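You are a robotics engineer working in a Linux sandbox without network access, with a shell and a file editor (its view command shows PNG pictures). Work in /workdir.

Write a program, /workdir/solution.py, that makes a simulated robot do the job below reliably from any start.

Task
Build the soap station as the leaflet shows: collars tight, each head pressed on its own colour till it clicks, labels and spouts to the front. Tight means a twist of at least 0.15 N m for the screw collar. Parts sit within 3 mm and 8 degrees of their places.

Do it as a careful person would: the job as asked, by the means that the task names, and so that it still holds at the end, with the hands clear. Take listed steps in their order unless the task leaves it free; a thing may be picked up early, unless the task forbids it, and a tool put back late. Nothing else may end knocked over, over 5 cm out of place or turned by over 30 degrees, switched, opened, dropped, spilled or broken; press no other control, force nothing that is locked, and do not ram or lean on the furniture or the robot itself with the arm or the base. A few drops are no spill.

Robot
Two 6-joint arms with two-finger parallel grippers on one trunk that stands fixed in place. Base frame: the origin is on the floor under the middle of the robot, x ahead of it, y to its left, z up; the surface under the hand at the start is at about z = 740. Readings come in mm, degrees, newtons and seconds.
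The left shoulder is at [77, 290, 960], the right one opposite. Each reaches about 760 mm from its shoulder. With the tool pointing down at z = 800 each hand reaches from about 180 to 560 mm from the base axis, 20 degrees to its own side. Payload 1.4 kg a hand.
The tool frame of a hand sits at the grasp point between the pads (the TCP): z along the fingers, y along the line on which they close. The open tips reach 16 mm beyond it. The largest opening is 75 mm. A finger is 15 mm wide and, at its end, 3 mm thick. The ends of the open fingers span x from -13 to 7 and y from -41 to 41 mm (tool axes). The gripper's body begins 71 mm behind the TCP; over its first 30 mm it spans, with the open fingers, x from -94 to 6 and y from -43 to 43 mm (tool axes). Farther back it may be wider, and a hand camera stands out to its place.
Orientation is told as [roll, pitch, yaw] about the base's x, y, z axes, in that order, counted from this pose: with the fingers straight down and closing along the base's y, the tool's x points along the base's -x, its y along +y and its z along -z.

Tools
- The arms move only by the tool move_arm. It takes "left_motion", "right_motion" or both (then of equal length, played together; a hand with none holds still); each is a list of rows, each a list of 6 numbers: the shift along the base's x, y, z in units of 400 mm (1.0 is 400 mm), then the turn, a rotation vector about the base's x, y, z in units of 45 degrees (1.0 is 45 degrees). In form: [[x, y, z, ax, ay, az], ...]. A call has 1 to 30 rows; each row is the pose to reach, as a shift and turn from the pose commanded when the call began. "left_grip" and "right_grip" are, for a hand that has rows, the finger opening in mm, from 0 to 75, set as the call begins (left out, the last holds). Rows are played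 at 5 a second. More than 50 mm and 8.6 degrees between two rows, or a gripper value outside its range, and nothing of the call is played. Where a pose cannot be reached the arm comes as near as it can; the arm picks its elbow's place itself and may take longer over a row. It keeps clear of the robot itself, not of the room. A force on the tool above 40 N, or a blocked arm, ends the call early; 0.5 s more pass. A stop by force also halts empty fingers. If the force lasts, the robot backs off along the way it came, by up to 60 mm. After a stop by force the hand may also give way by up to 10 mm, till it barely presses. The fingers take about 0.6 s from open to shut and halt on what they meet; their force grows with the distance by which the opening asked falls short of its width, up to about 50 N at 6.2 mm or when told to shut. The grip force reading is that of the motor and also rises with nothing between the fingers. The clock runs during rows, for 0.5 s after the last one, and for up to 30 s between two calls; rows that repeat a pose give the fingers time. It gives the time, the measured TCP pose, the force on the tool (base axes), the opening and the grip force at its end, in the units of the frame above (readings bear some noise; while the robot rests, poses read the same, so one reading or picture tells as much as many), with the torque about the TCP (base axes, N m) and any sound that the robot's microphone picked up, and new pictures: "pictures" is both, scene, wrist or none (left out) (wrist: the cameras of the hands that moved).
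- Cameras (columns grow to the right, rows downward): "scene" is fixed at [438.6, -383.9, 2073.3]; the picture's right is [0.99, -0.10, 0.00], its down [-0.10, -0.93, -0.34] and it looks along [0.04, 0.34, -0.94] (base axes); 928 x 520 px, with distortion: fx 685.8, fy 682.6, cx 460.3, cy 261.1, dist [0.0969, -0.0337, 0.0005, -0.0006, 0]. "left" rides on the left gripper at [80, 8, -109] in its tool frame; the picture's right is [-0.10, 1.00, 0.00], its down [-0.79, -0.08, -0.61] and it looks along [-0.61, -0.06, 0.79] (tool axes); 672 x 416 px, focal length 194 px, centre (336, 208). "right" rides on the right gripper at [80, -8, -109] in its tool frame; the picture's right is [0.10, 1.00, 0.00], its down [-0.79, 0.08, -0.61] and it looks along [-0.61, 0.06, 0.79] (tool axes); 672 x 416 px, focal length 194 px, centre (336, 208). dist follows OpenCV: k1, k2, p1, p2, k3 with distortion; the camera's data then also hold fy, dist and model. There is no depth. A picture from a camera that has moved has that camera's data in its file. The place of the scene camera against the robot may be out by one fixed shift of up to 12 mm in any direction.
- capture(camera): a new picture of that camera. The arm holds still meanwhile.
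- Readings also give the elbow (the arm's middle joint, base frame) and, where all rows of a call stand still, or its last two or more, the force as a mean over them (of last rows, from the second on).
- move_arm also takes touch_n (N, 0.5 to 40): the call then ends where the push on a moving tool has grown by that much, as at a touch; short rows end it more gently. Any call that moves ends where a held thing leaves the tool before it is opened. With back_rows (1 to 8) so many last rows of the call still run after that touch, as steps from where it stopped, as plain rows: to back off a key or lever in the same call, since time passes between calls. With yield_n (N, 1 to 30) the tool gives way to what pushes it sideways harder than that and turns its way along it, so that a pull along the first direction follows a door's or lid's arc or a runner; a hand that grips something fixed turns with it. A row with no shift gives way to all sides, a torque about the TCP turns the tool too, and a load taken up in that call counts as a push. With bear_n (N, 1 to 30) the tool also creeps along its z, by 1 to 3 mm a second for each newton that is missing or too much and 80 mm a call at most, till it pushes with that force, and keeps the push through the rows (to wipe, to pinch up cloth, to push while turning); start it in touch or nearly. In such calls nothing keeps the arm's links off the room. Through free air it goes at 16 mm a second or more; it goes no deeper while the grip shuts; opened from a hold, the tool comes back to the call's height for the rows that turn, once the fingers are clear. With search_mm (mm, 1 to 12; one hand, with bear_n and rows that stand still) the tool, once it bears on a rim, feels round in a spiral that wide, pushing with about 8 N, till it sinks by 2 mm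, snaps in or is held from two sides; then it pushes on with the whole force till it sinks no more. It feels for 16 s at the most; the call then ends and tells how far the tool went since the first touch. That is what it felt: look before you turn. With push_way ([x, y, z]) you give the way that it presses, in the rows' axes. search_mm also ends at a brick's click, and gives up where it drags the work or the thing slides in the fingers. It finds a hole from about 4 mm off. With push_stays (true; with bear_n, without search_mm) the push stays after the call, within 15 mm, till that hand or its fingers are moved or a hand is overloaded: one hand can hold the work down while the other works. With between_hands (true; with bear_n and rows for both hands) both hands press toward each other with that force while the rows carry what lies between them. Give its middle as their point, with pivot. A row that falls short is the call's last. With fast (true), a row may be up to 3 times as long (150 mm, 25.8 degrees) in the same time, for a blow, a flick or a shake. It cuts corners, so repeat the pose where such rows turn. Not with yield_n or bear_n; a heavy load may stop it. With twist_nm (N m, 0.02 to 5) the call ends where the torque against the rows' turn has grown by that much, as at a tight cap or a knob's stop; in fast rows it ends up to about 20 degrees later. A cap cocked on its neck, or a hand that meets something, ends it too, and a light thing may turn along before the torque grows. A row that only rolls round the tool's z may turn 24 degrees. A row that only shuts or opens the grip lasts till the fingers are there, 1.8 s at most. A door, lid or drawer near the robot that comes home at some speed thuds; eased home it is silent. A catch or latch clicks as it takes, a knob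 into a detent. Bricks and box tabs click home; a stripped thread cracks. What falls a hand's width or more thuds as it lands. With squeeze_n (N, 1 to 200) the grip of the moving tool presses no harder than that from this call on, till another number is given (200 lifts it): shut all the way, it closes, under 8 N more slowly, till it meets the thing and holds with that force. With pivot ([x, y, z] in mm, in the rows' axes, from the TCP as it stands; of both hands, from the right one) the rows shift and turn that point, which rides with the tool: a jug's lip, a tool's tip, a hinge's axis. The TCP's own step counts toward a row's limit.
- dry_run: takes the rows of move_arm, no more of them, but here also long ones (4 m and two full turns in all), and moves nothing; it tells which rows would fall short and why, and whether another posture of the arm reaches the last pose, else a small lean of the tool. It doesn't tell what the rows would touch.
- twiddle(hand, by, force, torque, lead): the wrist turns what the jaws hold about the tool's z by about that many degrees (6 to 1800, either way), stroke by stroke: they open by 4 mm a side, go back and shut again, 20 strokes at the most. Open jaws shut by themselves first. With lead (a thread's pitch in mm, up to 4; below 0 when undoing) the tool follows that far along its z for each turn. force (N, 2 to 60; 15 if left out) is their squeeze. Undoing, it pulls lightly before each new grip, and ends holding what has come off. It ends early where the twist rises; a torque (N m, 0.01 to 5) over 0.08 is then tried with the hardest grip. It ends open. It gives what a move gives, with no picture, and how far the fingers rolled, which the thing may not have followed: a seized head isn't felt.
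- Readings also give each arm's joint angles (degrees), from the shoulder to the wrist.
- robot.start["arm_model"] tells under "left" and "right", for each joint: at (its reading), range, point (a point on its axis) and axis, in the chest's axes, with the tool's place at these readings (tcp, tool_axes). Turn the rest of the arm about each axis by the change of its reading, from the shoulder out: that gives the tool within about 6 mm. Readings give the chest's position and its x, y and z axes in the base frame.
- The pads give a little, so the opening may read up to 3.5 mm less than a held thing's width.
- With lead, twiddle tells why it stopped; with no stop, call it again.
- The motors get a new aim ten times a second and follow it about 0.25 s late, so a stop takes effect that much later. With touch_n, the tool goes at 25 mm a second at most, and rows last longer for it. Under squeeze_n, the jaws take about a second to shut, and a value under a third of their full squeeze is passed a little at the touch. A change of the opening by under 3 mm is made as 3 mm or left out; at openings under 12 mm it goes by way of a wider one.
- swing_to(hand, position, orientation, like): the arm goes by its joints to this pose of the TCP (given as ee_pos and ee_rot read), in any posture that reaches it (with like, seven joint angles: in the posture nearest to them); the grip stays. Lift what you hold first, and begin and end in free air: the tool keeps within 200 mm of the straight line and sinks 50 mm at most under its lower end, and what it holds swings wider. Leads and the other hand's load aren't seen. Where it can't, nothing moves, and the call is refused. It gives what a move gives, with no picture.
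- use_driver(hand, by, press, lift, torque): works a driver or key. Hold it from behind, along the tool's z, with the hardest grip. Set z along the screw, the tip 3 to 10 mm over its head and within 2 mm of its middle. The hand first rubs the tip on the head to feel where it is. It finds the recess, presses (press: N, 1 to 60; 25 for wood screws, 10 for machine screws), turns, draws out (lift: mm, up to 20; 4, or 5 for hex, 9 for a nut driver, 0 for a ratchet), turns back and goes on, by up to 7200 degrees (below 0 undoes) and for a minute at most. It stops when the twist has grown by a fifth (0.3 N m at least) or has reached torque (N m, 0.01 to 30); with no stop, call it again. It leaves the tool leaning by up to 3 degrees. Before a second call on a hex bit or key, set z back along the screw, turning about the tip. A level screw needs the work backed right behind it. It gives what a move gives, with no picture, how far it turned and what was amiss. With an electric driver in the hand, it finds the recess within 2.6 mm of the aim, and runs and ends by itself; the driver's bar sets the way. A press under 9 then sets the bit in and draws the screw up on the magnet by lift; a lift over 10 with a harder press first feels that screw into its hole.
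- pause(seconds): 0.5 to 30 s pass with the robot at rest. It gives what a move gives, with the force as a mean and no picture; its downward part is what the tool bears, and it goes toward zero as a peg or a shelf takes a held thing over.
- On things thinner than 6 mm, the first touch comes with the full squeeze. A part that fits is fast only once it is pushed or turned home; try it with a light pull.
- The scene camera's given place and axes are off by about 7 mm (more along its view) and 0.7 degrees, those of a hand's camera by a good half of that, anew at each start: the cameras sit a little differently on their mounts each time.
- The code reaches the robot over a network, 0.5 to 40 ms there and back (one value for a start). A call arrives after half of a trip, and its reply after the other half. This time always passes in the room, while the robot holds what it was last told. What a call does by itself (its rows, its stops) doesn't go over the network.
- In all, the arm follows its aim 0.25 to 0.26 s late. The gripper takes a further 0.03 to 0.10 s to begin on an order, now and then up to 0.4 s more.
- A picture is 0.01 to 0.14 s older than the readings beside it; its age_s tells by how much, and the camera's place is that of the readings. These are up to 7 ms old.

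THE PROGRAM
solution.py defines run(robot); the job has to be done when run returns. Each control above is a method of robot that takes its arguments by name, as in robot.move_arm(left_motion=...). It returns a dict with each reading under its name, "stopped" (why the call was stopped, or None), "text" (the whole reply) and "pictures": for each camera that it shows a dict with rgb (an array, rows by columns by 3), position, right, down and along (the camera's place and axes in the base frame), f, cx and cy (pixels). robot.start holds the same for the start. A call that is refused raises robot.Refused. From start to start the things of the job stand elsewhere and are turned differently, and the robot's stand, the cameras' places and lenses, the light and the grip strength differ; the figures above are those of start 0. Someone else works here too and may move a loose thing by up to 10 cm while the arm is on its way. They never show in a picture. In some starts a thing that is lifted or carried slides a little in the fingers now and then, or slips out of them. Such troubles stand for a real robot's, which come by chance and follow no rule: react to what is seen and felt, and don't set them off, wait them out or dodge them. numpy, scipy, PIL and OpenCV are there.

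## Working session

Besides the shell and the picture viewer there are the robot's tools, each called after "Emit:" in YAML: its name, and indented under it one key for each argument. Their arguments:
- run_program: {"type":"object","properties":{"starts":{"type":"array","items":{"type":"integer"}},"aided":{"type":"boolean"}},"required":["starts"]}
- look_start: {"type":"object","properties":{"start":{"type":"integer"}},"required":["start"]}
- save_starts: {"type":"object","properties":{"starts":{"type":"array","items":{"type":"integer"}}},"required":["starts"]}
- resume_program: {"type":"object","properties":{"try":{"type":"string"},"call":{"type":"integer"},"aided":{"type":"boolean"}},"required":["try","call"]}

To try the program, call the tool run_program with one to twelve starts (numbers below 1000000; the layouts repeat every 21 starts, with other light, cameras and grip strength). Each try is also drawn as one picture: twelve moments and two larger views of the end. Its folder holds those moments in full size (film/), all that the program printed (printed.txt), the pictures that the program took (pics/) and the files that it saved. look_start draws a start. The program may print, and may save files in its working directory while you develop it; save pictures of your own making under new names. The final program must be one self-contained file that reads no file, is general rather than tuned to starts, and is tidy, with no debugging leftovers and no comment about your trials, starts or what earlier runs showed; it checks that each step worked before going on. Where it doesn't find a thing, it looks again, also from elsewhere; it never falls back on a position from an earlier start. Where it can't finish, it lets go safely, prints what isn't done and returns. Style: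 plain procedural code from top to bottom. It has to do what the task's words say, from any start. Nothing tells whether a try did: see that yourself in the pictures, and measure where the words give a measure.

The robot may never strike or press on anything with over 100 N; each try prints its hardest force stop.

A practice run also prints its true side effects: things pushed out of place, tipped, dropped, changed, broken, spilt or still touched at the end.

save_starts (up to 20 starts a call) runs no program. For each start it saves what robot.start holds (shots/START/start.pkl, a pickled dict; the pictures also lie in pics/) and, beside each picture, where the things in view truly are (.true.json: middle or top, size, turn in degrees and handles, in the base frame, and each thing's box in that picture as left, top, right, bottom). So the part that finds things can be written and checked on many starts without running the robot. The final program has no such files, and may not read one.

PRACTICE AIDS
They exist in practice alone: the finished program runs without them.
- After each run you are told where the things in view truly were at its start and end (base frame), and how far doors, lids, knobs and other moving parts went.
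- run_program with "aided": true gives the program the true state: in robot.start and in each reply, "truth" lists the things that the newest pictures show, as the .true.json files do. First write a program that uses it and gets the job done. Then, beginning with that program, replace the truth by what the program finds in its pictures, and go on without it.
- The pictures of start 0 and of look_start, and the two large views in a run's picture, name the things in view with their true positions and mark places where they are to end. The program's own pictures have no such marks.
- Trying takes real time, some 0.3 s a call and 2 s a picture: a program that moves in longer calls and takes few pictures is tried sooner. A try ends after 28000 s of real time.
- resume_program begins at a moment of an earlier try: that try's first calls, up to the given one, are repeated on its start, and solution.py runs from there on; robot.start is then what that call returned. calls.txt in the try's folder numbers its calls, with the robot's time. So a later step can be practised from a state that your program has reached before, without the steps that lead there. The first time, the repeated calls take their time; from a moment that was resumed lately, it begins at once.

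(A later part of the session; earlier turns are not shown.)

```bash
cd /workdir && cat src/50_motion.py src/55_survey.py
```

```text
# ---------------------------------------------------------------- keeping clear

def hand_points(hand, opening):
    return np.vstack([PALM_SKINS[hand]] + [FINGER_SKINS[side] + (0, side * opening / 2, 0) for side in (-1, 1)])


def gap_to(points, pose, bulk):
    """The least distance from points to a bulk at this pose; below zero they are inside."""
    local = moved(inverse(pose), points)
    least = np.inf
    for x, y, length, width, radius, bottom, top in bulk:
        u, v = np.abs(local[:, 0] - x) - length + radius, np.abs(local[:, 1] - y) - width + radius
        level = np.hypot(np.maximum(u, 0), np.maximum(v, 0)) + np.minimum(np.maximum(u, v), 0) - radius
        height = np.maximum(bottom - local[:, 2], local[:, 2] - top)
        outside = np.hypot(np.maximum(level, 0), np.maximum(height, 0))
        least = min(least, (outside + np.minimum(np.maximum(level, height), 0)).min())
    return least


def clearance(points, without=()):
    """The least distance from points in the room to the things; 40 at the most."""
    low, high, least = points.min(0), points.max(0), 40.0
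    for name, thing in THINGS.items():
        if name not in without and thing['hand'] is None and thing['pose'] is not None:
            place = thing['pose'][:3, 3]
            if math.hypot(*np.maximum(np.maximum(low - place, place - high), 0)) < thing['size'] + least:
                least = min(least, gap_to(points, thing['pose'], BULK[thing['kind']]))
    return least


def as_polar(hand, T):
    """A tool pose as azimuth and distance from the shoulder, height, yaw from the azimuth, lean and tilt."""
    x, y = T[:2, 3] - shoulder(hand)[:2, 3]
    azimuth, R = math.degrees(math.atan2(y, x)), T @ DOWN
    return np.array([azimuth, math.hypot(x, y), T[2, 3], wrapped(heading(R) - azimuth),
                     math.degrees(math.asin(np.clip(R[2, 0], -1, 1))), math.degrees(math.atan2(R[2, 1], R[2, 2]))])


def from_polar(hand, polar):
    azimuth, distance, z, yaw, lean, tilt = polar
    x, y = moved(shoulder(hand) @ turn('z', azimuth), (distance, 0, 0))[:2]
    return aim((x, y, z), azimuth + yaw, lean, tilt)


def polar_line(hand, a, b):
    """Poses from a to b, both polar, about 20 mm or 4 degrees apart."""
    change = b - a
    length = np.linalg.norm([math.radians(change[0]) * max(a[1], b[1]), change[1], change[2]])
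    count = max(1, math.ceil(max(length / 20, np.abs([change[0] + change[3], *change[4:]]).sum() / 4)))
    return [from_polar(hand, a + change * (i + 1) / count) for i in range(count)]


def route(hand, start, goal, opening, load=None, level=False):
    """Poses that lead from start to goal within reach and clear of everything, or None.

    The load is points on what the hand holds; with level, it is not tipped on the way.
    While a thing is missing, the way leads above anything that may stand on the table.
    """
    floor = TABLE + 125 * any(thing['pose'] is None for thing in THINGS.values())
    points = hand_points(hand, opening) if load is None else np.vstack([hand_points(hand, opening), load])

    def room(T):
        there = moved(T, points)
        return min(clearance(there), there[:, 2].min() - floor)

    def passable(T):
        wanted = min(18, *(gap - 1.5 + 0.15 * max(0, apart(T, end) - 20) for end, gap in ends))
        return leeway(hand, T) > least_leeway and room(T) > wanted

    def free(p, q):
        poses = polar_line(hand, p, q)
        return all(map(passable, poses[::-4])) and all(map(passable, poses))

    def grow(tree, target):
        """Add a branch towards the target to a list of (polar pose, way to it)."""
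        node, way = min(tree, key=lambda item: np.linalg.norm((item[0] - target) * weights))
        share = min(1.0, 120 / (np.linalg.norm((target - node) * weights) + 1e-6))
        new = node + (target - node) * share
        if free(node, new):
            tree.append((new, way + [new]))
            return share == 1 or grow(tree, target)
        return False

    def search():
        for height, distance in itertools.product(np.arange(min(a[2], b[2]), 1060, 30), (800, 560, 450)):
            way = [a] + [np.r_[end[0], min(end[1], distance), max(end[2], height), end[3:]] for end in (a, b)] + [b]
            if all(free(way[i], way[i + 1]) for i in (0, 2, 1)):
                return way
        low = np.r_[min(a[0], b[0]) - 35, 200, 800, -140, np.minimum(a, b)[4:] - (0 if level else 20, 0)]
        high = np.r_[max(a[0], b[0]) + 35, 680, 1090, 140, np.maximum(a, b)[4:] + (0 if level else 25, 0)]
        trees = [(a, [a])], [(b, [b])]
        for attempt in range(700):
            this, other = trees[attempt % 2], trees[1 - attempt % 2]
            size = len(this)
            target = chance.uniform(low, high)
            if attempt % 3 == 0:
                target = this[0][0] + (target - this[0][0]) * chance.random(6) / 2
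            grow(this, np.minimum(target, (np.inf,) * 4 + (86, np.inf)))
            if len(this) > size and grow(other, this[-1][0]):
                return trees[0][-1][1] + trees[1][-1][1][-2::-1]
        return None

    ends = [(start, room(start)), (goal, room(goal))]
    least_leeway = min(2, leeway(hand, start) - 1, leeway(hand, goal) - 1)
    a, b = as_polar(hand, start), as_polar(hand, goal)
    weights, chance = np.array([7, 1, 1, 2, 3.5, 3.5]), np.random.default_rng(0)
    way = [a, b] if free(a, b) else search()
    if way is None:
        return None
    poses, at = [], 0
    while at < len(way) - 1:
        to = next(i for i in range(len(way) - 1, at, -1) if i == at + 1 or free(way[at], way[i]))
        poses, at = poses + polar_line(hand, way[at], way[to]), to
    return poses


# ---------------------------------------------------------------- moving

PARKING = (30, 260, 1000, 0, 0)
WRIST_STIFFNESS = 240.0   # N mm for each degree


def as_row(start, T):
    return np.r_[(T[:3, 3] - start[:3, 3]) / 400, untwist(T @ inverse(start))[:3] / 45]


def command_for(hand, T):
    """The pose to command so that the tool truly comes to this one."""
    command = shoulder(hand) @ forward(hand, joints_for(hand, T)[0])
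    trim = ARMS[hand]['trim']
    return shift(*command[:3, 3]) @ twist(trim) @ shift(*-command[:3, 3]) @ command


def play(hand, poses, grip=None, rest=0, **options):
    """Move the tool through these poses, then rest for some rows."""
    arm, commands = ARMS[hand], []
    for T in poses:
        before = commands[-1] if commands else arm['command']
        row = as_row(before, command_for(hand, T))
        count = max(1, math.ceil(max(np.linalg.norm(row[:3]) * 400 / 45, np.linalg.norm(row[3:]) * 45 / 8.2)))
        for share in np.arange(1, count + 1) / count:
            commands.append(shift(*(before[:3, 3] + row[:3] * 400 * share)) @ twist(np.r_[row[3:] * 45 * share, 0, 0, 0])
                            @ shift(*-before[:3, 3]) @ before)
    if grip is not None:
        options[hand + '_grip'], arm['shut'] = float(grip), grip == 0
    return send(hand, commands + [commands[-1] if commands else arm['command']] * rest, **options)


def send(hand, commands, may_stop=False, **options):
    """Give the arm one row for each commanded pose. Gives why it stopped, if it may, or None."""
    arm = ARMS[hand]
    while commands:
        rows = [as_row(arm['command'], command) for command in commands[:30]]
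        rows = list(itertools.takewhile(lambda row: np.linalg.norm(row[3:]) < 3.7, rows))
        try:
            reply = JOB['reply'] = JOB['robot'].move_arm(**{hand + '_motion': [row.tolist() for row in rows]}, **options)
        except JOB['robot'].Refused as refusal:
            raise Trouble(f'a move of the {hand} hand was refused: {refusal}') from None
        arm['command'], commands = commands[len(rows) - 1], commands[len(rows):]
        if reply['stopped'] or 'out of reach' in reply['text']:
            arm['command'], arm['trim'] = read_pose(hand), np.zeros(6)
        if reply['stopped'] and not may_stop:
            raise Trouble(f"the {hand} hand was stopped: {reply['stopped']}")
        if reply['stopped']:
            return reply['stopped']
    return None


def glide(hand, T, speed=12.0, **options):
    """Move straight to a pose, gently at both ends, at about this many mm a row."""
    arm = ARMS[hand]
    start = true_pose(hand, backward(hand, inverse(shoulder(hand)) @ arm['command'])[0], arm['errors'])
    start = shift(*start[:3, 3]) @ inverse(twist(arm['trim'])) @ shift(*-start[:3, 3]) @ start
    change = untwist(inverse(start) @ T)
    count = 3 + int(max(np.linalg.norm(change[3:]), 3 * np.linalg.norm(change[:3])) / speed)
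    return play(hand, [start @ twist(change * (1 - math.cos(math.pi * (i + 1) / count)) / 2) for i in range(count)], **options)


def shortfall(hand, T):
    """The turn and shift, in the room's axes, that the tool lacks to this pose."""
    row = as_row(tool(hand), T)
    return np.r_[row[3:] * 45, row[:3] * 400]


def nudge(hand, T, **options):
    """A short, gentle move."""
    before = ARMS[hand]['command']
    change = untwist(inverse(before) @ command_for(hand, T))
    return send(hand, [before @ twist(change * share) for share in (0.15, 0.5, 0.85, 1)], **options)


def steer(hand, T):
    """Make up for what the soft joints fall short of this pose, in the moves to come."""
    limit = np.repeat((3.0, 12.0), 3)
    ARMS[hand]['trim'] = np.clip(ARMS[hand]['trim'] + shortfall(hand, T) * (0.3, 0.3, 0.3, 0.5, 0.5, 0.3), -limit, limit)


def braced(hand, T, push):
    """The pose to aim at so that the soft wrist gives way to this one when the tool pushes down."""
    q = joints_for(hand, T)[0]
    levers = np.array([(forward(hand, q + step) - forward(hand, q))[2, 3] for step in np.eye(6)[3:]]) / math.radians(1)
    return true_pose(hand, q - np.r_[0, 0, 0, push * levers / WRIST_STIFFNESS], ARMS[hand]['errors'])


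def descend(hand, T, start=12):
    """Come down to this pose in short, even steps, steering on the way, so that friction keeps its direction."""
    glide(hand, raised(T, start + 3), 8)
    nudge(hand, raised(T, start))
    for height in range(start, 0, -3):
        steer(hand, raised(T, height))
        nudge(hand, raised(T, height - 3))


def load_points(hand):
    """Points on what the hand holds, in the tool's axes."""
    arm = ARMS[hand]
    return moved(inverse(arm['grasp']), skin(THINGS[arm['held']]['shape'], 9)) if arm['held'] else None


def post(hand, azimuth, distance, z, yaw, lean):
    """A pose given for the left hand, or its mirror image for the right one."""
    return from_polar(hand, (azimuth * SIDE[hand], distance, z, yaw * SIDE[hand], lean, 0))


def travel(hand, goal, grip=None, alone=True):
    """Go to a pose round whatever is in the way, with the other hand parked."""
    if alone:
        park('left' if hand == 'right' else 'right')
    arm = ARMS[hand]
    opening = max(JOB['reply'][hand + '_opening'], grip or 0)
    level = bool(arm['held']) and THINGS[arm['held']]['kind'] in ('bottle', 'bar')
    poses = route(hand, tool(hand), goal, opening, load_points(hand), level)
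    if poses is None:
        raise Trouble(f'the {hand} hand has no free way')
    arm['trim'] = np.zeros(6)
    play(hand, poses[:1] + poses[1:-2:2] + poses[-2:], grip)


def park(hand):
    if apart(tool(hand), post(hand, *PARKING)) > 40:
        travel(hand, post(hand, *PARKING), alone=False)


def look(hand):
    return make_view(hand, JOB['robot'].capture(camera=hand)['pictures'][hand])


def begin(robot):
    JOB.update(robot=robot, reply=robot.start)
    THINGS.clear()
    add_thing('stand', 'stand', np.eye(4))
    for hand in SIDE:
        picture = robot.start['pictures'][hand]
        eye = shift(*picture['position'])
        eye[:3, :3] = Rotation.from_matrix(np.array([picture['right'], picture['down'], picture['along']]).T).as_matrix()
        ARMS[hand] = dict(mount=inverse(read_pose(hand)) @ eye, command=read_pose(hand), trim=np.zeros(6),
                          held=None, grasp=None, shut=False)
        set_errors(hand, np.zeros(18))
# ---------------------------------------------------------------- looking round

# Where each hand takes its first pictures: azimuth, distance, height, yaw and lean.
SURVEY = ((-35, 300, 970, 0, 10), (-25, 380, 980, 0, 40), (-30, 380, 950, 40, 0), (-35, 410, 950, -50, 8),
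          (0, 330, 960, -70, 15), (25, 380, 970, -90, 10), (10, 360, 990, 0, 35), (-10, 380, 970, 95, 10), PARKING)


def survey_views():
    views = []
    for hand in SIDE:
        for place in SURVEY:
            travel(hand, post(hand, *place), 75)
            views.append(look(hand))
    return views


def vantages(point, hands):
    """(hand, tool pose, camera's place) for the views that can be had of a point."""
    options = []
    for hand, yaw, lean, aside in itertools.product(hands, range(0, 360, 20), (0, -20, 20, 40, 55), (0, -150, 150)):
        T = aim(point, yaw, lean) @ shift(-20, aside, -170 + abs(aside) / 2)
        T = raised(T, max(0, TABLE + 165 - T[2, 3]))
        if leeway(hand, T) > 8 and clearance(moved(T, hand_points(hand, 75))) > 25:
            options.append((hand, T, (T @ ARMS[hand]['mount'])[:3, 3]))
    return options


def views_of(point, hands=tuple(SIDE), count=5, side=None):
    """New views of a point, each from as far as can be from those before; with a side, only from that direction."""
    options, eyes = vantages(point, hands), []
    if side is not None:
        options = [item for item in options if (item[2] - point) @ side > 0.45 * math.dist(item[2], point) + 20]
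    for _ in range(min(count, len(options))):
        hand, T, eye = options.pop(int(np.argmax([
            min((math.dist(eye, other) for other in eyes), default=0) - apart(T, tool(hand)) / 4 for hand, T, eye in options])))
        eyes.append(eye)
        if route(hand, tool(hand), T, 75):
            travel(hand, T, 75)
            yield look(hand)


def good_fits(views, guesses, **options):
    """(view, fit of the holder) for those of one hand's views in which the holder fits well."""
    fits = [(view, fit_thing(view, THINGS['holder'], on_table(guess, 3, 1), guess, **options))
            for view, guess in zip(views, guesses)]
    usual = np.percentile([result['share'] for _, result in fits], 80)
    return [(view, result) for view, result in fits if result['share'] > max(0.3, 0.72 * usual) and result['length'] > 40]


def gauge(views):
    """Find the holder, and by it the errors of both arms. Tells whether that worked."""
    def own(hand):
        return [view for view in views if view['hand'] == hand]

    def sightings(hand):
        return good_fits(own(hand), itertools.repeat(holder['pose']), slide=9, sway=(1, 4))

    holder = add_thing('holder', 'holder')
    seen = {hand: [(candidates(holder, [view], shift(), 1, reach=450) or [(0, shift())])[0] for view in own(hand)]
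            for hand in SIDE}
    best, first = max(seen['left'] + seen['right'], key=lambda item: item[0])[1], []
    for hand in SIDE:
        guesses = [turned_like(pose, best) if apart(pose, best) < 70 else best for _, pose in seen[hand]]
        first.append(good_fits(own(hand), guesses, slide=18, sway=(3, 10)))
    if min(map(len, first)) < 2:
        return False
    holder['pose'] = best
    calibrate_arms(first[0] + first[1])
    find_leaflet(views)
    for hand in SIDE:
        views.extend(views_of(raised(holder['pose'], 40)[:3, 3], [hand], 8 - len(sightings(hand))))
    calibrate_arms(sightings('left') + sightings('right'))
    set_pose(holder, holder['pose'])
    return True


def find_leaflet(views):
    """The leaflet is only something to keep clear of."""
    THINGS.pop('leaflet', None)
    leaflet = add_thing('leaflet', 'leaflet')
    for score, pose in candidates(leaflet, views, shift(), 1):
        if score > 0.45:
            set_pose(leaflet, pose)
    if leaflet['pose'] is None:
        del THINGS['leaflet']


def make_sure_of_front(thing, views):
    """Tell the front from these views and, while it is in doubt, from views of the two likeliest sides."""
    find_front(thing, views)
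    sides = [-(thing['pose'] @ turn('z', k * SYMMETRY[thing['kind']]))[:3, 1] for k in np.argsort(-thing['votes'])[:2]]
    middle = moved(thing['pose'], (0, 0, 45))
    more = itertools.chain(*(views_of(middle, count=2, side=side) for side in sides))
    while front_in_doubt(thing) and (view := next(more, None)):
        find_front(thing, [view])
    if thing['kind'] == 'holder' and front_in_doubt(thing):
        raise Stuck("the front of the holder can't be told")


def search(thing):
    """Look for a thing where it last was, then all over the table."""
    views = []
    if thing['last'] is not None:
        centre = thing['last'][:2, 3]
        for view in views_of((*centre, TABLE + 20), count=4):
            views.append(view)
            if len(views) > 1 and find(thing, views, 9, centre=centre, reach=250):
                break
    if thing['pose'] is None:
        views += survey_views()
        find(thing, views, 9)
    if thing['pose'] is None:
        for place in ((750, 300), (750, -100), (500, -500), (250, -200), (250, 200), (500, 550)):
            views += views_of((*place, TABLE), count=2)
        if not find(thing, views, 9):
            raise Stuck(f"the {thing['name']} is nowhere to be seen")
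    if thing['kind'] in ('holder', 'bottle'):
        make_sure_of_front(thing, views)


def survey():
    """Find everything that the job needs."""
    views = survey_views()
    for hand in SIDE:
        calibrate_mount(hand, [view for view in views if view['hand'] == hand])
    if not gauge(views):
        for place in ((350, 200), (350, -200), (550, 0)):
            for hand in SIDE:
                views += views_of((*place, TABLE), [hand], 2)
        if not gauge(views):
            raise Stuck('the holder is nowhere to be seen')
    find_leaflet(views)
    block = add_thing('block', 'block')
    for number in (1, 2, 3):
        set_seat(add_thing(f'insert {number}', 'insert'), block, shift(60 * (number - 2), 0, 100.5))
    loose = ([block, add_thing('bar', 'bar')]
             + [add_thing(f'{colour} {kind}', kind, None, colour) for kind in ('bottle', 'head') for colour in COLOURS]
             + [add_thing(f'collar {number}', 'collar') for number in (1, 2, 3)])
    for thing in loose:
        find(thing, views)
    for thing in [THINGS['holder']] + loose:
        if thing['pose'] is None:
            search(thing)
        elif thing['kind'] in ('holder', 'bottle'):
            make_sure_of_front(thing, views)
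    JOB['places'] = [thing['pose'][:2, 3] for thing in loose]
```

```bash
cd /workdir && cat src/60_plan.py
```

```text
# ---------------------------------------------------------------- choosing a grip

LEANS = (0, 10, -10, 20, -20, 30, -30, 40, -40, 50, 60, 70, 78, 85)
LIFT = dict(bottle=70, bar=45, insert=108, collar=35, head=35)      # straight up from where it is taken
HOVER = dict(bottle=36, bar=42, insert=104, collar=60, head=40)     # where it is lined up, above its seat
ENTRY = dict(bottle=27, bar=31, insert=32, collar=32, head=13)      # just short of the narrow part of the way
SHORT = dict(bottle=0, bar=12, insert=0, collar=10, head=0)         # where it is let go


def grip_at(point, yaw, lean, tilt, width, cost, floor=None):
    """A way to take a thing. With a floor, the fingertips come down to just above that height."""
    opening = min(75.0, width + (10 if tilt else 16))
    T = aim(point, yaw, lean, tilt) @ shift(z=-8)
    if floor is not None:
        tips = moved(T, list(itertools.product((-7, 7.5), (-opening / 2 - 2.5, opening / 2 + 2.5), (17,))))
        T = raised(T, floor - tips[:, 2].min())
    return dict(pose=T, width=width, opening=opening, cost=cost + 0.1 * abs(lean) + 0.5 * abs(tilt))


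def grips(kind):
    """The ways to take a thing that stands upright, in its own axes."""
    around, origin = range(0, 360, 15), (0, 0, 0)
    if kind == 'bottle':
        return ([grip_at((0, 0, 68), yaw, lean, 0, 48, 0) for yaw in range(0, 360, 90) for lean in LEANS]
                + [grip_at(origin, yaw, lean, 0, 24, 5, 93.5) for yaw in around for lean in LEANS])
    if kind == 'bar':
        return [grip_at((x, 0, 0), yaw + skew, lean, tilt, 42 + abs(skew) / 2, abs(x) / 4 + abs(skew) / 2 + 10 * (floor > 0), floor)
                for x in (0, -25, 25) for yaw in (0, 180) for skew in (0, -13, 13, -25, 25)
                for lean in (0, 15, -15, 30, -30, 38, 45)
                for tilt, floor in ((0, -5), (0, 3), (-7, -9), (7, -9), (-14, -9), (14, -9))]
    if kind == 'insert':
        return [grip_at(origin, yaw, lean, 0, 13, 0, 4.5) for yaw in range(0, 360, 10) for lean in LEANS]
    if kind == 'collar':
        return [grip_at(origin, yaw, lean, 0, 33, 0, 4.5) for yaw in around for lean in LEANS[:11]]
    return [grip_at(origin, yaw, lean, 0, 27, abs(wrapped(yaw - 90, 180)) / 15, 4.5) for yaw in around
            for lean in LEANS[:11] if abs(wrapped(yaw - 90, 180)) <= 45]


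def reach_cost(hand, T, lift):
    least = min(leeway(hand, T), leeway(hand, raised(T, lift)))
    return 0.02 * max(0, 22 - least) ** 2 if least > 1.5 else math.inf


def room_cost(hand, thing, pose, grip, lift, opening):
    """How cramped the hand is with this grip on a thing at this pose, and on the way straight up."""
    points = moved(pose @ grip['pose'], hand_points(hand, opening))
    palm = points[:len(PALM_SKINS[hand])]
    least = min(palm[:, 2].min() - TABLE - 5, *(clearance(points + (0, 0, up), [thing['name']]) for up in (0, lift / 2, lift)))
    if least < 2.5 or points[:, 2].min() < TABLE + 2.5 or gap_to(points, pose, BULK[thing['kind']]) < 1.5:
        return math.inf
    return 0.15 * max(0, 12 - least) ** 2


def release_opening(grip):
    return min(grip['opening'], grip['width'] + 10)


def grip_cost(hand, thing, pose, grip, placing):
    """How awkward a grip is for taking a thing at this pose or for placing it there; infinite if it can't be used."""
    lift = LIFT[thing['kind']]
    if placing:
        pose, lift = raised(pose, SHORT[thing['kind']]), HOVER[thing['kind']] - SHORT[thing['kind']]
    cost = reach_cost(hand, pose @ grip['pose'], lift)
    if cost < math.inf:
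        cost += room_cost(hand, thing, pose, grip, lift, release_opening(grip) if placing else grip['opening'])
    return cost


def goals_like(thing, goal):
    """The poses in which a thing is as good as at this goal."""
    period = dict(bar=180, insert=10, collar=15).get(thing['kind'], 360)
    return [goal @ turn('z', yaw) for yaw in range(0, 360, period)]


def usable(thing, poses, placing):
    """(cost, hand, number of the grip, pose) for the grips that work on a thing at any of these poses, best first."""
    found, costs = [], {}
    for hand, (number, grip), pose in itertools.product(SIDE, enumerate(GRIPS[thing['kind']]), poses):
        key = hand, grip['width'], (np.round(pose @ grip['pose'], 3) + 0.0).tobytes()
        if key not in costs:
            costs[key] = grip['cost'] / 2 + grip_cost(hand, thing, pose, grip, placing)
        if costs[key] < math.inf:
            found.append((costs[key] + TRIED.get((thing['name'], hand, number), 0), hand, number, pose))
    return sorted(found, key=lambda item: item[0])


def carries(thing, takes, puts):
    """The plans that join a way of taking a thing to a way of putting it, best first."""
    ends = {}
    for cost, hand, number, goal in puts:
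        ends.setdefault((hand, number), []).append((cost, goal))
    plans = [dict(cost=cost + more + np.linalg.norm(untwist(inverse(start) @ goal)[:3]) / 400, hand=hand, number=number,
                  grip=GRIPS[thing['kind']][number], start=start, goal=goal)
             for cost, hand, number, start in takes for more, goal in ends.get((hand, number), ())]
    return sorted(plans, key=lambda plan: plan['cost'])


def has_way(thing, plan):
    kind, grip = thing['kind'], plan['grip']['pose']
    thing['hand'] = plan['hand']
    way = route(plan['hand'], raised(plan['start'] @ grip, LIFT[kind]), raised(plan['goal'] @ grip, HOVER[kind]),
                plan['grip']['width'], moved(inverse(grip), skin(thing['shape'], 9)), kind in ('bottle', 'bar'))
    thing['hand'] = None
    return way is not None


def first_with_way(thing, plans):
    return next((plan for plan in plans[:3] + plans[3:40:9] if has_way(thing, plan)), None)


def free_spots(thing):
    """Places among the things, and so on the table, where this one has room."""
    known = np.array([other['last'][:2, 3] for other in THINGS.values() if other['kind'] not in ('stand', 'leaflet')])
    sides = ConvexHull(np.vstack([known, JOB['places']])).equations
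    spots = []
    for x, y in itertools.product(range(260, 640, 20), range(-440, 441, 20)):
        if (sides @ (x, y, 1)).max() < 10:
            room = min(gap_to(np.array([(x, y, TABLE + z) for z in (5, 110)]), other['pose'], BULK[other['kind']])
                       for other in THINGS.values() if other is not thing and other['pose'] is not None)
            spots.append((min(room, 110) - abs(math.hypot(x - 60, abs(y) - 300) - 380) / 8, x, y))
    chosen = []
    for _, x, y in sorted(spots, reverse=True):
        if all(math.dist((x, y), other) > 90 for other in chosen):
            chosen.append((x, y))
    return chosen[:6]


def plan_relay(thing, takes, puts):
    """The best plan for setting a thing down on the table such that it can then be carried to its goal, or None."""
    body, best = skin(thing['shape'], 9), None
    for x, y in free_spots(thing):
        poses = [shift(x, y, TABLE) @ turn('z', yaw) @ RESTS[thing['kind']][-(thing['kind'] == 'bar')] for yaw in range(0, 360, 30)]
        poses = [pose for pose in poses if clearance(moved(pose, body), [thing['name']]) > 15]
        onward = {id(plan['start']): plan['cost'] for plan in carries(thing, usable(thing, poses, False), puts)[::-1]}
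        plans = [dict(plan, cost=plan['cost'] + onward[id(plan['goal'])], relay=True)
                 for plan in carries(thing, takes, usable(thing, poses, False)) if id(plan['goal']) in onward]
        plan = first_with_way(thing, sorted(plans, key=lambda plan: plan['cost']))
        if plan and (best is None or plan['cost'] < best['cost']):
            best = plan
        if best and best['cost'] < takes[0][0] + puts[0][0] + 6:
            break
    return best


def plan_carry(thing, goal):
    """How to bring a thing to its goal: straight there or, where that is awkward, first to a better place."""
    takes, puts = usable(thing, [thing['pose']], False), usable(thing, goals_like(thing, goal), True)
    if not takes or not puts:
        return None
    plan = first_with_way(thing, carries(thing, takes, puts))
    needed = plan is None or front_in_doubt(thing)
    if needed or (plan['cost'] > takes[0][0] + puts[0][0] + 15 and thing['kind'] != 'insert'):
        relay = plan_relay(thing, takes, puts)
        if relay and (needed or relay['cost'] + 8 < plan['cost']):
            return relay
    return plan


def mark_tried(thing, hand, number):
    """Should this thing have to be gripped again, another grip is preferred."""
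    TRIED[thing['name'], hand, number] = TRIED.get((thing['name'], hand, number), 0) + 2


GRIPS = {kind: grips(kind) for kind in LIFT}
TRIED = {}
```

```bash
cd /workdir && cat src/70_job.py
```

```text
# ---------------------------------------------------------------- taking and putting

SQUEEZE = dict(bottle=25, bar=50, insert=30, collar=35, head=50)
SEATS = dict(bottle=FLOOR, bar=BAR_SEAT, insert=FLOOR + NECK_TOP, collar=118.0, head=152.0)
LOWEST = dict(bottle=-1, bar=7, insert=-1, collar=8, head=2)           # how far a part is lowered, above its seat
FAR_ENOUGH = dict(bottle=8, bar=14, insert=12, collar=22, head=8)      # held back above this, it has not gone in
LOOSE = dict(collar=6.0, head=2.0)                                     # how high it rests until it is fastened


def lost(thing):
    """Forget where a thing is, with all that sits on it, and give the trouble to raise."""
    set_pose(THINGS[thing['base'] or thing['name']], None)
    return Trouble(f"the {thing['name']} is no longer where it was")


def take_stock(view, point):
    """Make sure that the loose things near a point have not been moved."""
    for thing in THINGS.values():
        if (thing['kind'] in ('block', *LIFT) and thing['base'] is None and thing['hand'] is None
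                and math.dist(thing['pose'][:2, 3], point[:2]) < thing['size'] + 130):
            result = fit_things(view, group(thing), thing['pose'], on_table(thing['pose'], 4, 4), slide=9, sway=(0.3, 1.5))
            if result['length'] > 40 and result['share'] < 0.25:
                raise lost(thing)


def check_label(view, thing):
    """Make sure that a view agrees with where a bottle's label is taken to be."""
    votes = front_votes(thing, view)
    if votes[0] < votes.max() - 0.5:
        thing.update(base=None, seat=None, votes=0)
        make_sure_of_front(thing, [view])
        raise Trouble(f"the label of the {thing['name']} is on another side")


def see_loose(view, thing, pose, doubt, slide=0):
    """Correct the pose of a thing that is to be taken. Gives the pose and the doubt that is left."""
    base = THINGS[thing['base'] or thing['name']]
    members = [(other, inverse(thing['seat']) @ seat) for other, seat in group(base)] if thing['base'] else group(base)
    result = fit_things(view, members, pose, doubt, slide=slide)
    if (result['share'] < 0.3 and (slide or result['length'] > 30)) or apart(result['pose'], thing['pose']) > 16:
        raise lost(thing)
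    return result['pose'], result['doubt']


def see_held(view):
    """Correct the grasp by a picture: the thing may have sunk or swung between the fingers."""
    arm, thing = ARMS[view['hand']], THINGS[view['held']]
    pose = camera(view) @ inverse(arm['grasp'] @ arm['mount'])
    pads = arm['grasp'] @ shift(z=8)
    swing = (6, 4, 8) if thing['kind'] == 'bar' else (0.5, 3, 0.5)
    doubt = (spread((*swing, 0.4, 0.4, 0.4), pads) + spread((0, 0, 3, 0, 0, 4), shift(*pads[:3, 3]))
             + spread((0, 0, 0, 1, 0, 1), pads) * (thing['size'] > 110))
    result = fit_thing(view, thing, doubt, pose, sway=(0, 0), slide=9)
    if result['share'] > 0.3:
        view['grasp'] = arm['grasp'] = inverse(arm['mount'] @ result['in_camera'])


def holds(hand):
    return JOB['reply'][hand + '_opening'] > 6


def shut(hand, thing, grip, squeeze):
    play(hand, [], grip=0, rest=6, squeeze_n=squeeze)
    if not (holds(hand) and grip['width'] * 0.7 - 3 < JOB['reply'][hand + '_opening'] < grip['width'] + 6):
        play(hand, [], grip=grip['opening'], rest=3)
        glide(hand, raised(tool(hand), 35))
        raise Trouble(f"the fingers missed the {thing['name']}")


def let_go(hand, rise):
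    """Open the fingers and go straight up."""
    T = tool(hand)
    play(hand, [], grip=min(75, JOB['reply'][hand + '_opening'] + 12), rest=4)
    ARMS[hand].update(held=None, grasp=None)
    glide(hand, raised(T, rise))


def take(hand, thing, grip):
    arm, lift = ARMS[hand], LIFT[thing['kind']]
    travel(hand, raised(thing['pose'] @ grip['pose'], min(lift, 70)), grip['opening'])
    view = look(hand)
    take_stock(view, thing['pose'][:3, 3])
    eye = inverse(thing['pose']) @ camera(view)
    pose, doubt = see_loose(view, thing, thing['pose'], on_table(thing['pose'], 4, 3) + spread((0.3, 0.3, 0.3, 1, 1, 1), eye)
                            + spread((0, 0, 0, 0, 0, 2), inverse(upright(thing['pose'], 0)) @ thing['pose']), slide=12)
    if thing['kind'] == 'bottle':
        check_label(view, thing)
    for attempt in range(3):
        descend(hand, pose @ grip['pose'], 9)
        pose, doubt = see_loose(look(hand), thing, pose, doubt)
        miss = (inverse(pose @ grip['pose']) @ tool(hand))[:3, 3]
        if np.abs(miss).max() < 2.5:
            break
    shut(hand, thing, grip, SQUEEZE[thing['kind']])
    grasp = inverse(pose) @ tool(hand)
    arm.update(held=thing['name'], grasp=grasp @ shift(y=-(inverse(grip['pose']) @ grasp)[1, 3]))
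    thing.update(hand=hand, pose=pose)
    glide(hand, raised(pose @ grasp, lift))
    if not holds(hand):
        raise Trouble(f"the {thing['name']} slipped out")
    see_held(look(hand))


def lower(hand, T, start, end):
    """Go down towards a pose, from one height above it to another, until something holds the tool back."""
    descend(hand, raised(T, start))
    for height in np.linspace(start, end, math.ceil((start - end) / 4) + 1)[1:]:
        nudge(hand, raised(T, height))
        lag = -shortfall(hand, raised(T, height))[5]
        if lag > 4.5:
            nudge(hand, raised(T, height + lag - 1))
            return


def set_down(hand, pose):
    """Put the held thing on the table, or back where it came from."""
    thing = THINGS[ARMS[hand]['held']]
    travel(hand, raised(pose @ ARMS[hand]['grasp'], LIFT[thing['kind']]))
    see_held(look(hand))
    lower(hand, pose @ ARMS[hand]['grasp'], 10, -6)
    if apart(pose, thing['pose']) > 1:
        thing.update(base=None, seat=None)
    thing.update(hand=None, pose=pose, last=pose)
    let_go(hand, LIFT[thing['kind']])


def see_station(view, station=None, doubt=None):
    """Where the holder lies for this hand in this posture, and the doubt about it. An earlier result may be given."""
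    holder = THINGS['holder']
    if station is not None:
        result = fit_things(view, group(holder), station, doubt)
        return result['pose'], result['doubt']
    for sway, slide in (((0.5, 2.5), 6), ((1.5, 6), 21)):
        result = fit_things(view, group(holder), holder['pose'], spread(np.full(6, 0.01)), sway=sway, slide=slide)
        if result['share'] > 0.27:
            return result['pose'], result['doubt']
    raise lost(holder)


def see_place(view, station, seat):
    """Where a part is to go: the bottle and what is already on it have some play."""
    stack = [(thing, inverse(seat) @ place) for thing, place in group(THINGS['holder'])[1:]
             if thing['kind'] != 'bar' and apart(raised(place, seat[2, 3] - place[2, 3]), seat) < 10]
    if not stack:
        return station @ seat
    return fit_things(view, stack[1:] or stack, station @ seat, spread((0.2, 0.2, 0.5, 0.8, 0.8, 0.1)), sway=(0, 0))['pose']


def line_up(hand, seat):
    """Bring the held part over its seat by what the camera shows. Gives the pose that it is to have."""
    arm = ARMS[hand]
    kind = THINGS[arm['held']]['kind']
    station, doubt, goal = None, None, THINGS['holder']['pose'] @ seat
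    travel(hand, raised(goal @ arm['grasp'], HOVER[kind]))
    for aside, height in dict(bar=((-40, 42), (40, 42)), insert=((0, 104), (0, 45))).get(kind, ((0, HOVER[kind]),)):
        if station is not None and not aside:
            glide(hand, raised(goal @ arm['grasp'], HOVER[kind]))
        T = raised(goal @ shift(y=aside) @ arm['grasp'], height)
        if aside or station is not None:
            glide(hand, T if leeway(hand, T) > 2 else raised(goal @ arm['grasp'], height))
        view = look(hand)
        see_held(view)
        station, doubt = see_station(view, station, doubt)
        goal = station @ seat if kind == 'bar' else see_place(view, station, seat)
    glide(hand, raised(goal @ arm['grasp'], height))
    return goal


def put(hand, seat):
    """Lower the held part into or onto its place and let it go. If it is held back, try a little to each side."""
    arm, holder = ARMS[hand], THINGS['holder']
    thing = THINGS[arm['held']]
    kind = thing['kind']
    for x, y in ((0, 0), (0, 0), (2, 0), (-2, 0), (0, 2), (0, -2)):
        goal = line_up(hand, seat) @ shift(x, y)
        lower(hand, goal @ arm['grasp'], ENTRY[kind], LOWEST[kind])
        see_held(look(hand))
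        if (inverse(goal) @ tool(hand) @ inverse(arm['grasp']))[2, 3] < FAR_ENOUGH[kind]:
            thing.update(hand=None, seen=False, fast=kind not in LOOSE, clicked=False, turned=0)
            set_seat(thing, holder, raised(seat, LOOSE.get(kind, 0)))
            let_go(hand, 70 if kind == 'bottle' else 50)
            return
        glide(hand, raised(goal @ arm['grasp'], HOVER[kind]))
    raise Trouble(f"the {thing['name']} does not go in")


def see_seated(view, thing, seat):
    """Where a seat is for this hand, and the turn and shift by which the part on it is off; None if that doesn't show."""
    goal = see_station(view)[0] @ seat
    tip = 1 if thing['kind'] in LOOSE else 2
    result = fit_thing(view, thing, spread((tip, tip, 5, 1, 1, 6)), goal @ inverse(seat) @ thing['seat'], sway=(0, 0), slide=12)
    return goal, untwist(inverse(goal) @ result['pose']) if result['share'] > 0.33 else None


def check(thing, seat):
    """Make sure that a part sits in its place, as far down as it should by now; if not, note where it is."""
    holder, hand, last = THINGS['holder'], min(SIDE, key=lambda hand: apart(tool(hand), thing['pose'])), None
    for view in itertools.chain([look(hand)], views_of(thing['pose'][:3, 3], count=3)):
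        error = see_seated(view, thing, seat)[1]
        if error is None:
            continue
        last, room = error, 3 if thing['fast'] else 3 + 3 * LOOSE[thing['kind']]
        if (np.abs(error[:2]).max() < 6 and np.hypot(*error[3:5]) < 3 and -4 < error[5] < room
                and (abs(error[2]) < 5 or not thing['fast'] or thing['kind'] in ('insert', 'collar'))):
            if thing['kind'] == 'bottle':
                check_label(view, thing)
            thing['seen'] = True
            return
    if thing['clicked'] or thing['turned']:
        thing.update(seen=True, fast=False)
    else:
        thing.update(base=None, seat=None)
        set_pose(thing, None if last is None else holder['pose'] @ seat @ twist(last))
    raise Trouble(f"the {thing['name']} does not sit right")


# ---------------------------------------------------------------- fastening

def collar_grip(pose, yaw, lean):
    return shift(*pose[:3, 3]) @ grip_at((0, 0, 0), yaw, lean, 0, 33, 0, 4.5)['pose']


def plan_strokes(thing):
    """The hand, the lean and the first and last yaw for the longest clockwise strokes on a collar."""
    best = None
    for hand, lean in itertools.product(SIDE, (0, 10, 20, 30, 40)):
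        yaws = as_polar(hand, thing['pose'])[0] + np.arange(100, -101, -5)
        points = hand_points(hand, 45)
        poses = [collar_grip(raised(thing['pose'], -LOOSE['collar']), yaw, lean) for yaw in yaws]
        fine = [min(leeway(hand, T), leeway(hand, raised(T, 50))) > 6 and clearance(moved(T, points), [thing['name']]) > 3.5
                for T in poses]
        runs, count = ndimage.label(fine)
        for part in (yaws[runs == number + 1] for number in range(count)):
            merit = np.ptp(part) - 1.5 * lean - apart(tool(hand), thing['pose']) / 15
            if np.ptp(part) >= 30 and (best is None or merit > best[0]):
                best = merit, hand, lean, part[0], part[-1]
    if best is None:
        raise Stuck(f"the {thing['name']} can't be turned")
    return best[1:]


def tighten(thing, seat):
    """Screw a collar down, stroke by stroke, until the twist has risen well above what is asked."""
    def twist_now():
        return JOB['reply'][hand + '_torque'][2]

    hand, lean, first, last = plan_strokes(thing)
    travel(hand, raised(collar_grip(thing['pose'], first, lean), 42), 45)
    goal, error = see_seated(look(hand), thing, seat)
    pose = goal @ shift(*np.clip(thing['seat'][:3, 3] - seat[:3, 3] if error is None else error[3:], (-2, -2, 0), (2, 2, 8)))
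    descend(hand, collar_grip(pose, first, lean), 9)
    levels = []
    while thing['turned'] < 1800:
        shut(hand, thing, dict(width=33, opening=45), 50)
        yaw, careful = first, 0
        while yaw > last:
            step = min(4 if careful else 40, yaw - last)
            pose[2, 3] = max(goal[2, 3], pose[2, 3] - step * 3 / 360)
            poses = [raised(collar_grip(pose, yaw - step * share, lean), -3) for share in np.linspace(0, 1, int(step / 8) + 2)[1:]]
            stopped = play(hand, poses, may_stop=True, **({} if careful else dict(twist_nm=0.22)))
            reached = yaw + wrapped(as_polar(hand, tool(hand))[[0, 3]].sum() - yaw) if stopped else yaw - step
            thing['turned'], yaw = thing['turned'] + max(yaw - reached, 1), reached
            level = np.median(levels) if levels else 0.0
            if careful and twist_now() > level + 0.33:
                nudge(hand, collar_grip(pose, yaw + 6, lean))
                let_go(hand, 50)
                thing.update(seen=False, fast=True)
                set_seat(thing, THINGS['holder'], seat)
                return
            if stopped or twist_now() > level + 0.2:
                careful = 6
            elif not careful:
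                levels.append(twist_now())
            careful = max(0, careful - 1)
        play(hand, [], grip=45, rest=4)
        play(hand, [collar_grip(pose, yaw, lean) for yaw in np.linspace(last, first, int((first - last) / 8) + 2)])
    glide(hand, raised(tool(hand), 50))
    thing.update(base=None, seat=None)
    raise Trouble(f"the {thing['name']} does not get tight")


def push_down(hand, T):
    """Push down from a pose, ever harder, until there is a click. Tells whether there was one."""
    idle, push = JOB['reply'][hand + '_contact_force'][2], 0
    for depth in range(3, 50, 3):
        stopped = nudge(hand, braced(hand, raised(T, -depth), push), may_stop=True)
        if 'snap' in str(JOB['reply'].get('heard')):
            return True
        if stopped or np.linalg.norm(shortfall(hand, T)[3:5]) > 14:
            break
        push = JOB['reply'][hand + '_contact_force'][2] - idle
        push = push + 2 if push > 4 else 0
    return False


def press(thing, seat):
    """Take hold of a head on its stem, turn its spout to the front and push until it clicks."""
    options = usable(thing, [thing['pose']], False)
    if not options:
        raise Stuck(f"the {thing['name']} can't be pressed")
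    _, hand, number, _ = options[0]
    grip = GRIPS['head'][number]
    mark_tried(thing, hand, number)
    travel(hand, raised(thing['pose'] @ grip['pose'], LIFT['head']), grip['opening'])
    goal, error = see_seated(look(hand), thing, seat)
    if error is None:
        thing['seen'] = False
        raise Trouble(f"the {thing['name']} does not show on its stem")
    goal = goal @ shift(*error[3:])
    descend(hand, goal @ turn('z', error[2]) @ grip['pose'], 9)
    shut(hand, thing, grip, SQUEEZE['head'])
    T = goal @ grip['pose']
    nudge(hand, T)
    thing['clicked'] = thing['clicked'] or push_down(hand, T)
    glide(hand, raised(T, -3), 6)
    let_go(hand, 50)
    if not thing['clicked']:
        raise Trouble(f"the {thing['name']} does not click")
    thing.update(seen=False, fast=True)
    set_seat(thing, THINGS['holder'], seat)


# ---------------------------------------------------------------- the job

def empty_hands():
    """Put back what a hand still holds, and open fingers that are shut on something that stays."""
    for hand, arm in ARMS.items():
        if arm['held'] and holds(hand):
            set_down(hand, THINGS[arm['held']]['pose'])
        elif arm['held']:
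            THINGS[arm['held']].update(hand=None, base=None, seat=None, pose=None, last=tool(hand))
            arm.update(held=None, grasp=None)
        elif arm['shut']:
            let_go(hand, 50)


def recover():
    empty_hands()
    for thing in list(THINGS.values()):
        if thing['pose'] is None and thing['base'] is None:
            search(thing)


def bring(kind, colour, seat):
    """Carry the handiest fitting part to a seat on the holder, or first to a better place on the table."""
    holder = THINGS['holder']
    plans = [(plan_carry(thing, holder['pose'] @ seat), thing) for thing in THINGS.values()
             if thing['kind'] == kind and thing['base'] != 'holder' and thing['colour'] in (None, colour)]
    if not any(plan for plan, _ in plans):
        raise Trouble(f'no {kind} for the {colour} pocket can be brought')
    plan, thing = min((item for item in plans if item[0]), key=lambda item: item[0]['cost'] + 8 * ('relay' in item[0]))
    mark_tried(thing, plan['hand'], plan['number'])
    take(plan['hand'], thing, plan['grip'])
    if 'relay' not in plan:
        put(plan['hand'], inverse(holder['pose']) @ plan['goal'])
        return
    set_down(plan['hand'], plan['goal'])
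    if front_in_doubt(thing):
        make_sure_of_front(thing, [look(plan['hand'])])


def fit_part(kind, colour, x):
    """Bring, check and fasten one part, and deal with what goes wrong on the way. Tells whether it is done."""
    seat, troubles = shift(x, 0, SEATS[kind]), 0
    for step in range(14):
        try:
            recover()
            thing = next((thing for thing, place in group(THINGS['holder'])
                          if thing['kind'] == kind and abs(place[0, 3] - x) < 1), None)
            if thing is None:
                bring(kind, colour, seat)
            elif not thing['seen']:
                check(thing, upright(thing['seat'], SEATS[kind]))
            elif not thing['fast']:
                (tighten if kind == 'collar' else press)(thing, upright(thing['seat'], SEATS[kind]))
            else:
                return True
        except Trouble as trouble:
            print(f'Trouble: {trouble}')
            troubles += 1
            if troubles == 4:
                break
    return False


def assemble():
    """Do the leaflet's steps in their order. Within a step the farthest pocket comes first; one that fails, again at the end."""
    pockets = sorted(zip(COLOURS, (-PITCH, 0, PITCH)),
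                     key=lambda pocket: -np.linalg.norm(moved(THINGS['holder']['pose'], (pocket[1], 0, 0))))
    for kind in SEATS:
        left = [('middle', 0)] if kind == 'bar' else pockets
        for attempt in range(2):
            left = [pocket for pocket in left if not fit_part(kind, *pocket)]
        if left:
            raise Stuck(f'the {kind} for the {left[0][0]} pocket could not be fitted')


def run(robot):
    begin(robot)
    try:
        survey()
        assemble()
    except (Trouble, Stuck) as reason:
        print(f'Not done: {reason}, and the steps after it are left')
    for step in (empty_hands, lambda: park('left'), lambda: park('right')):
        try:
            step()
        except Trouble as trouble:
            print(f'Not done: {trouble}')
```

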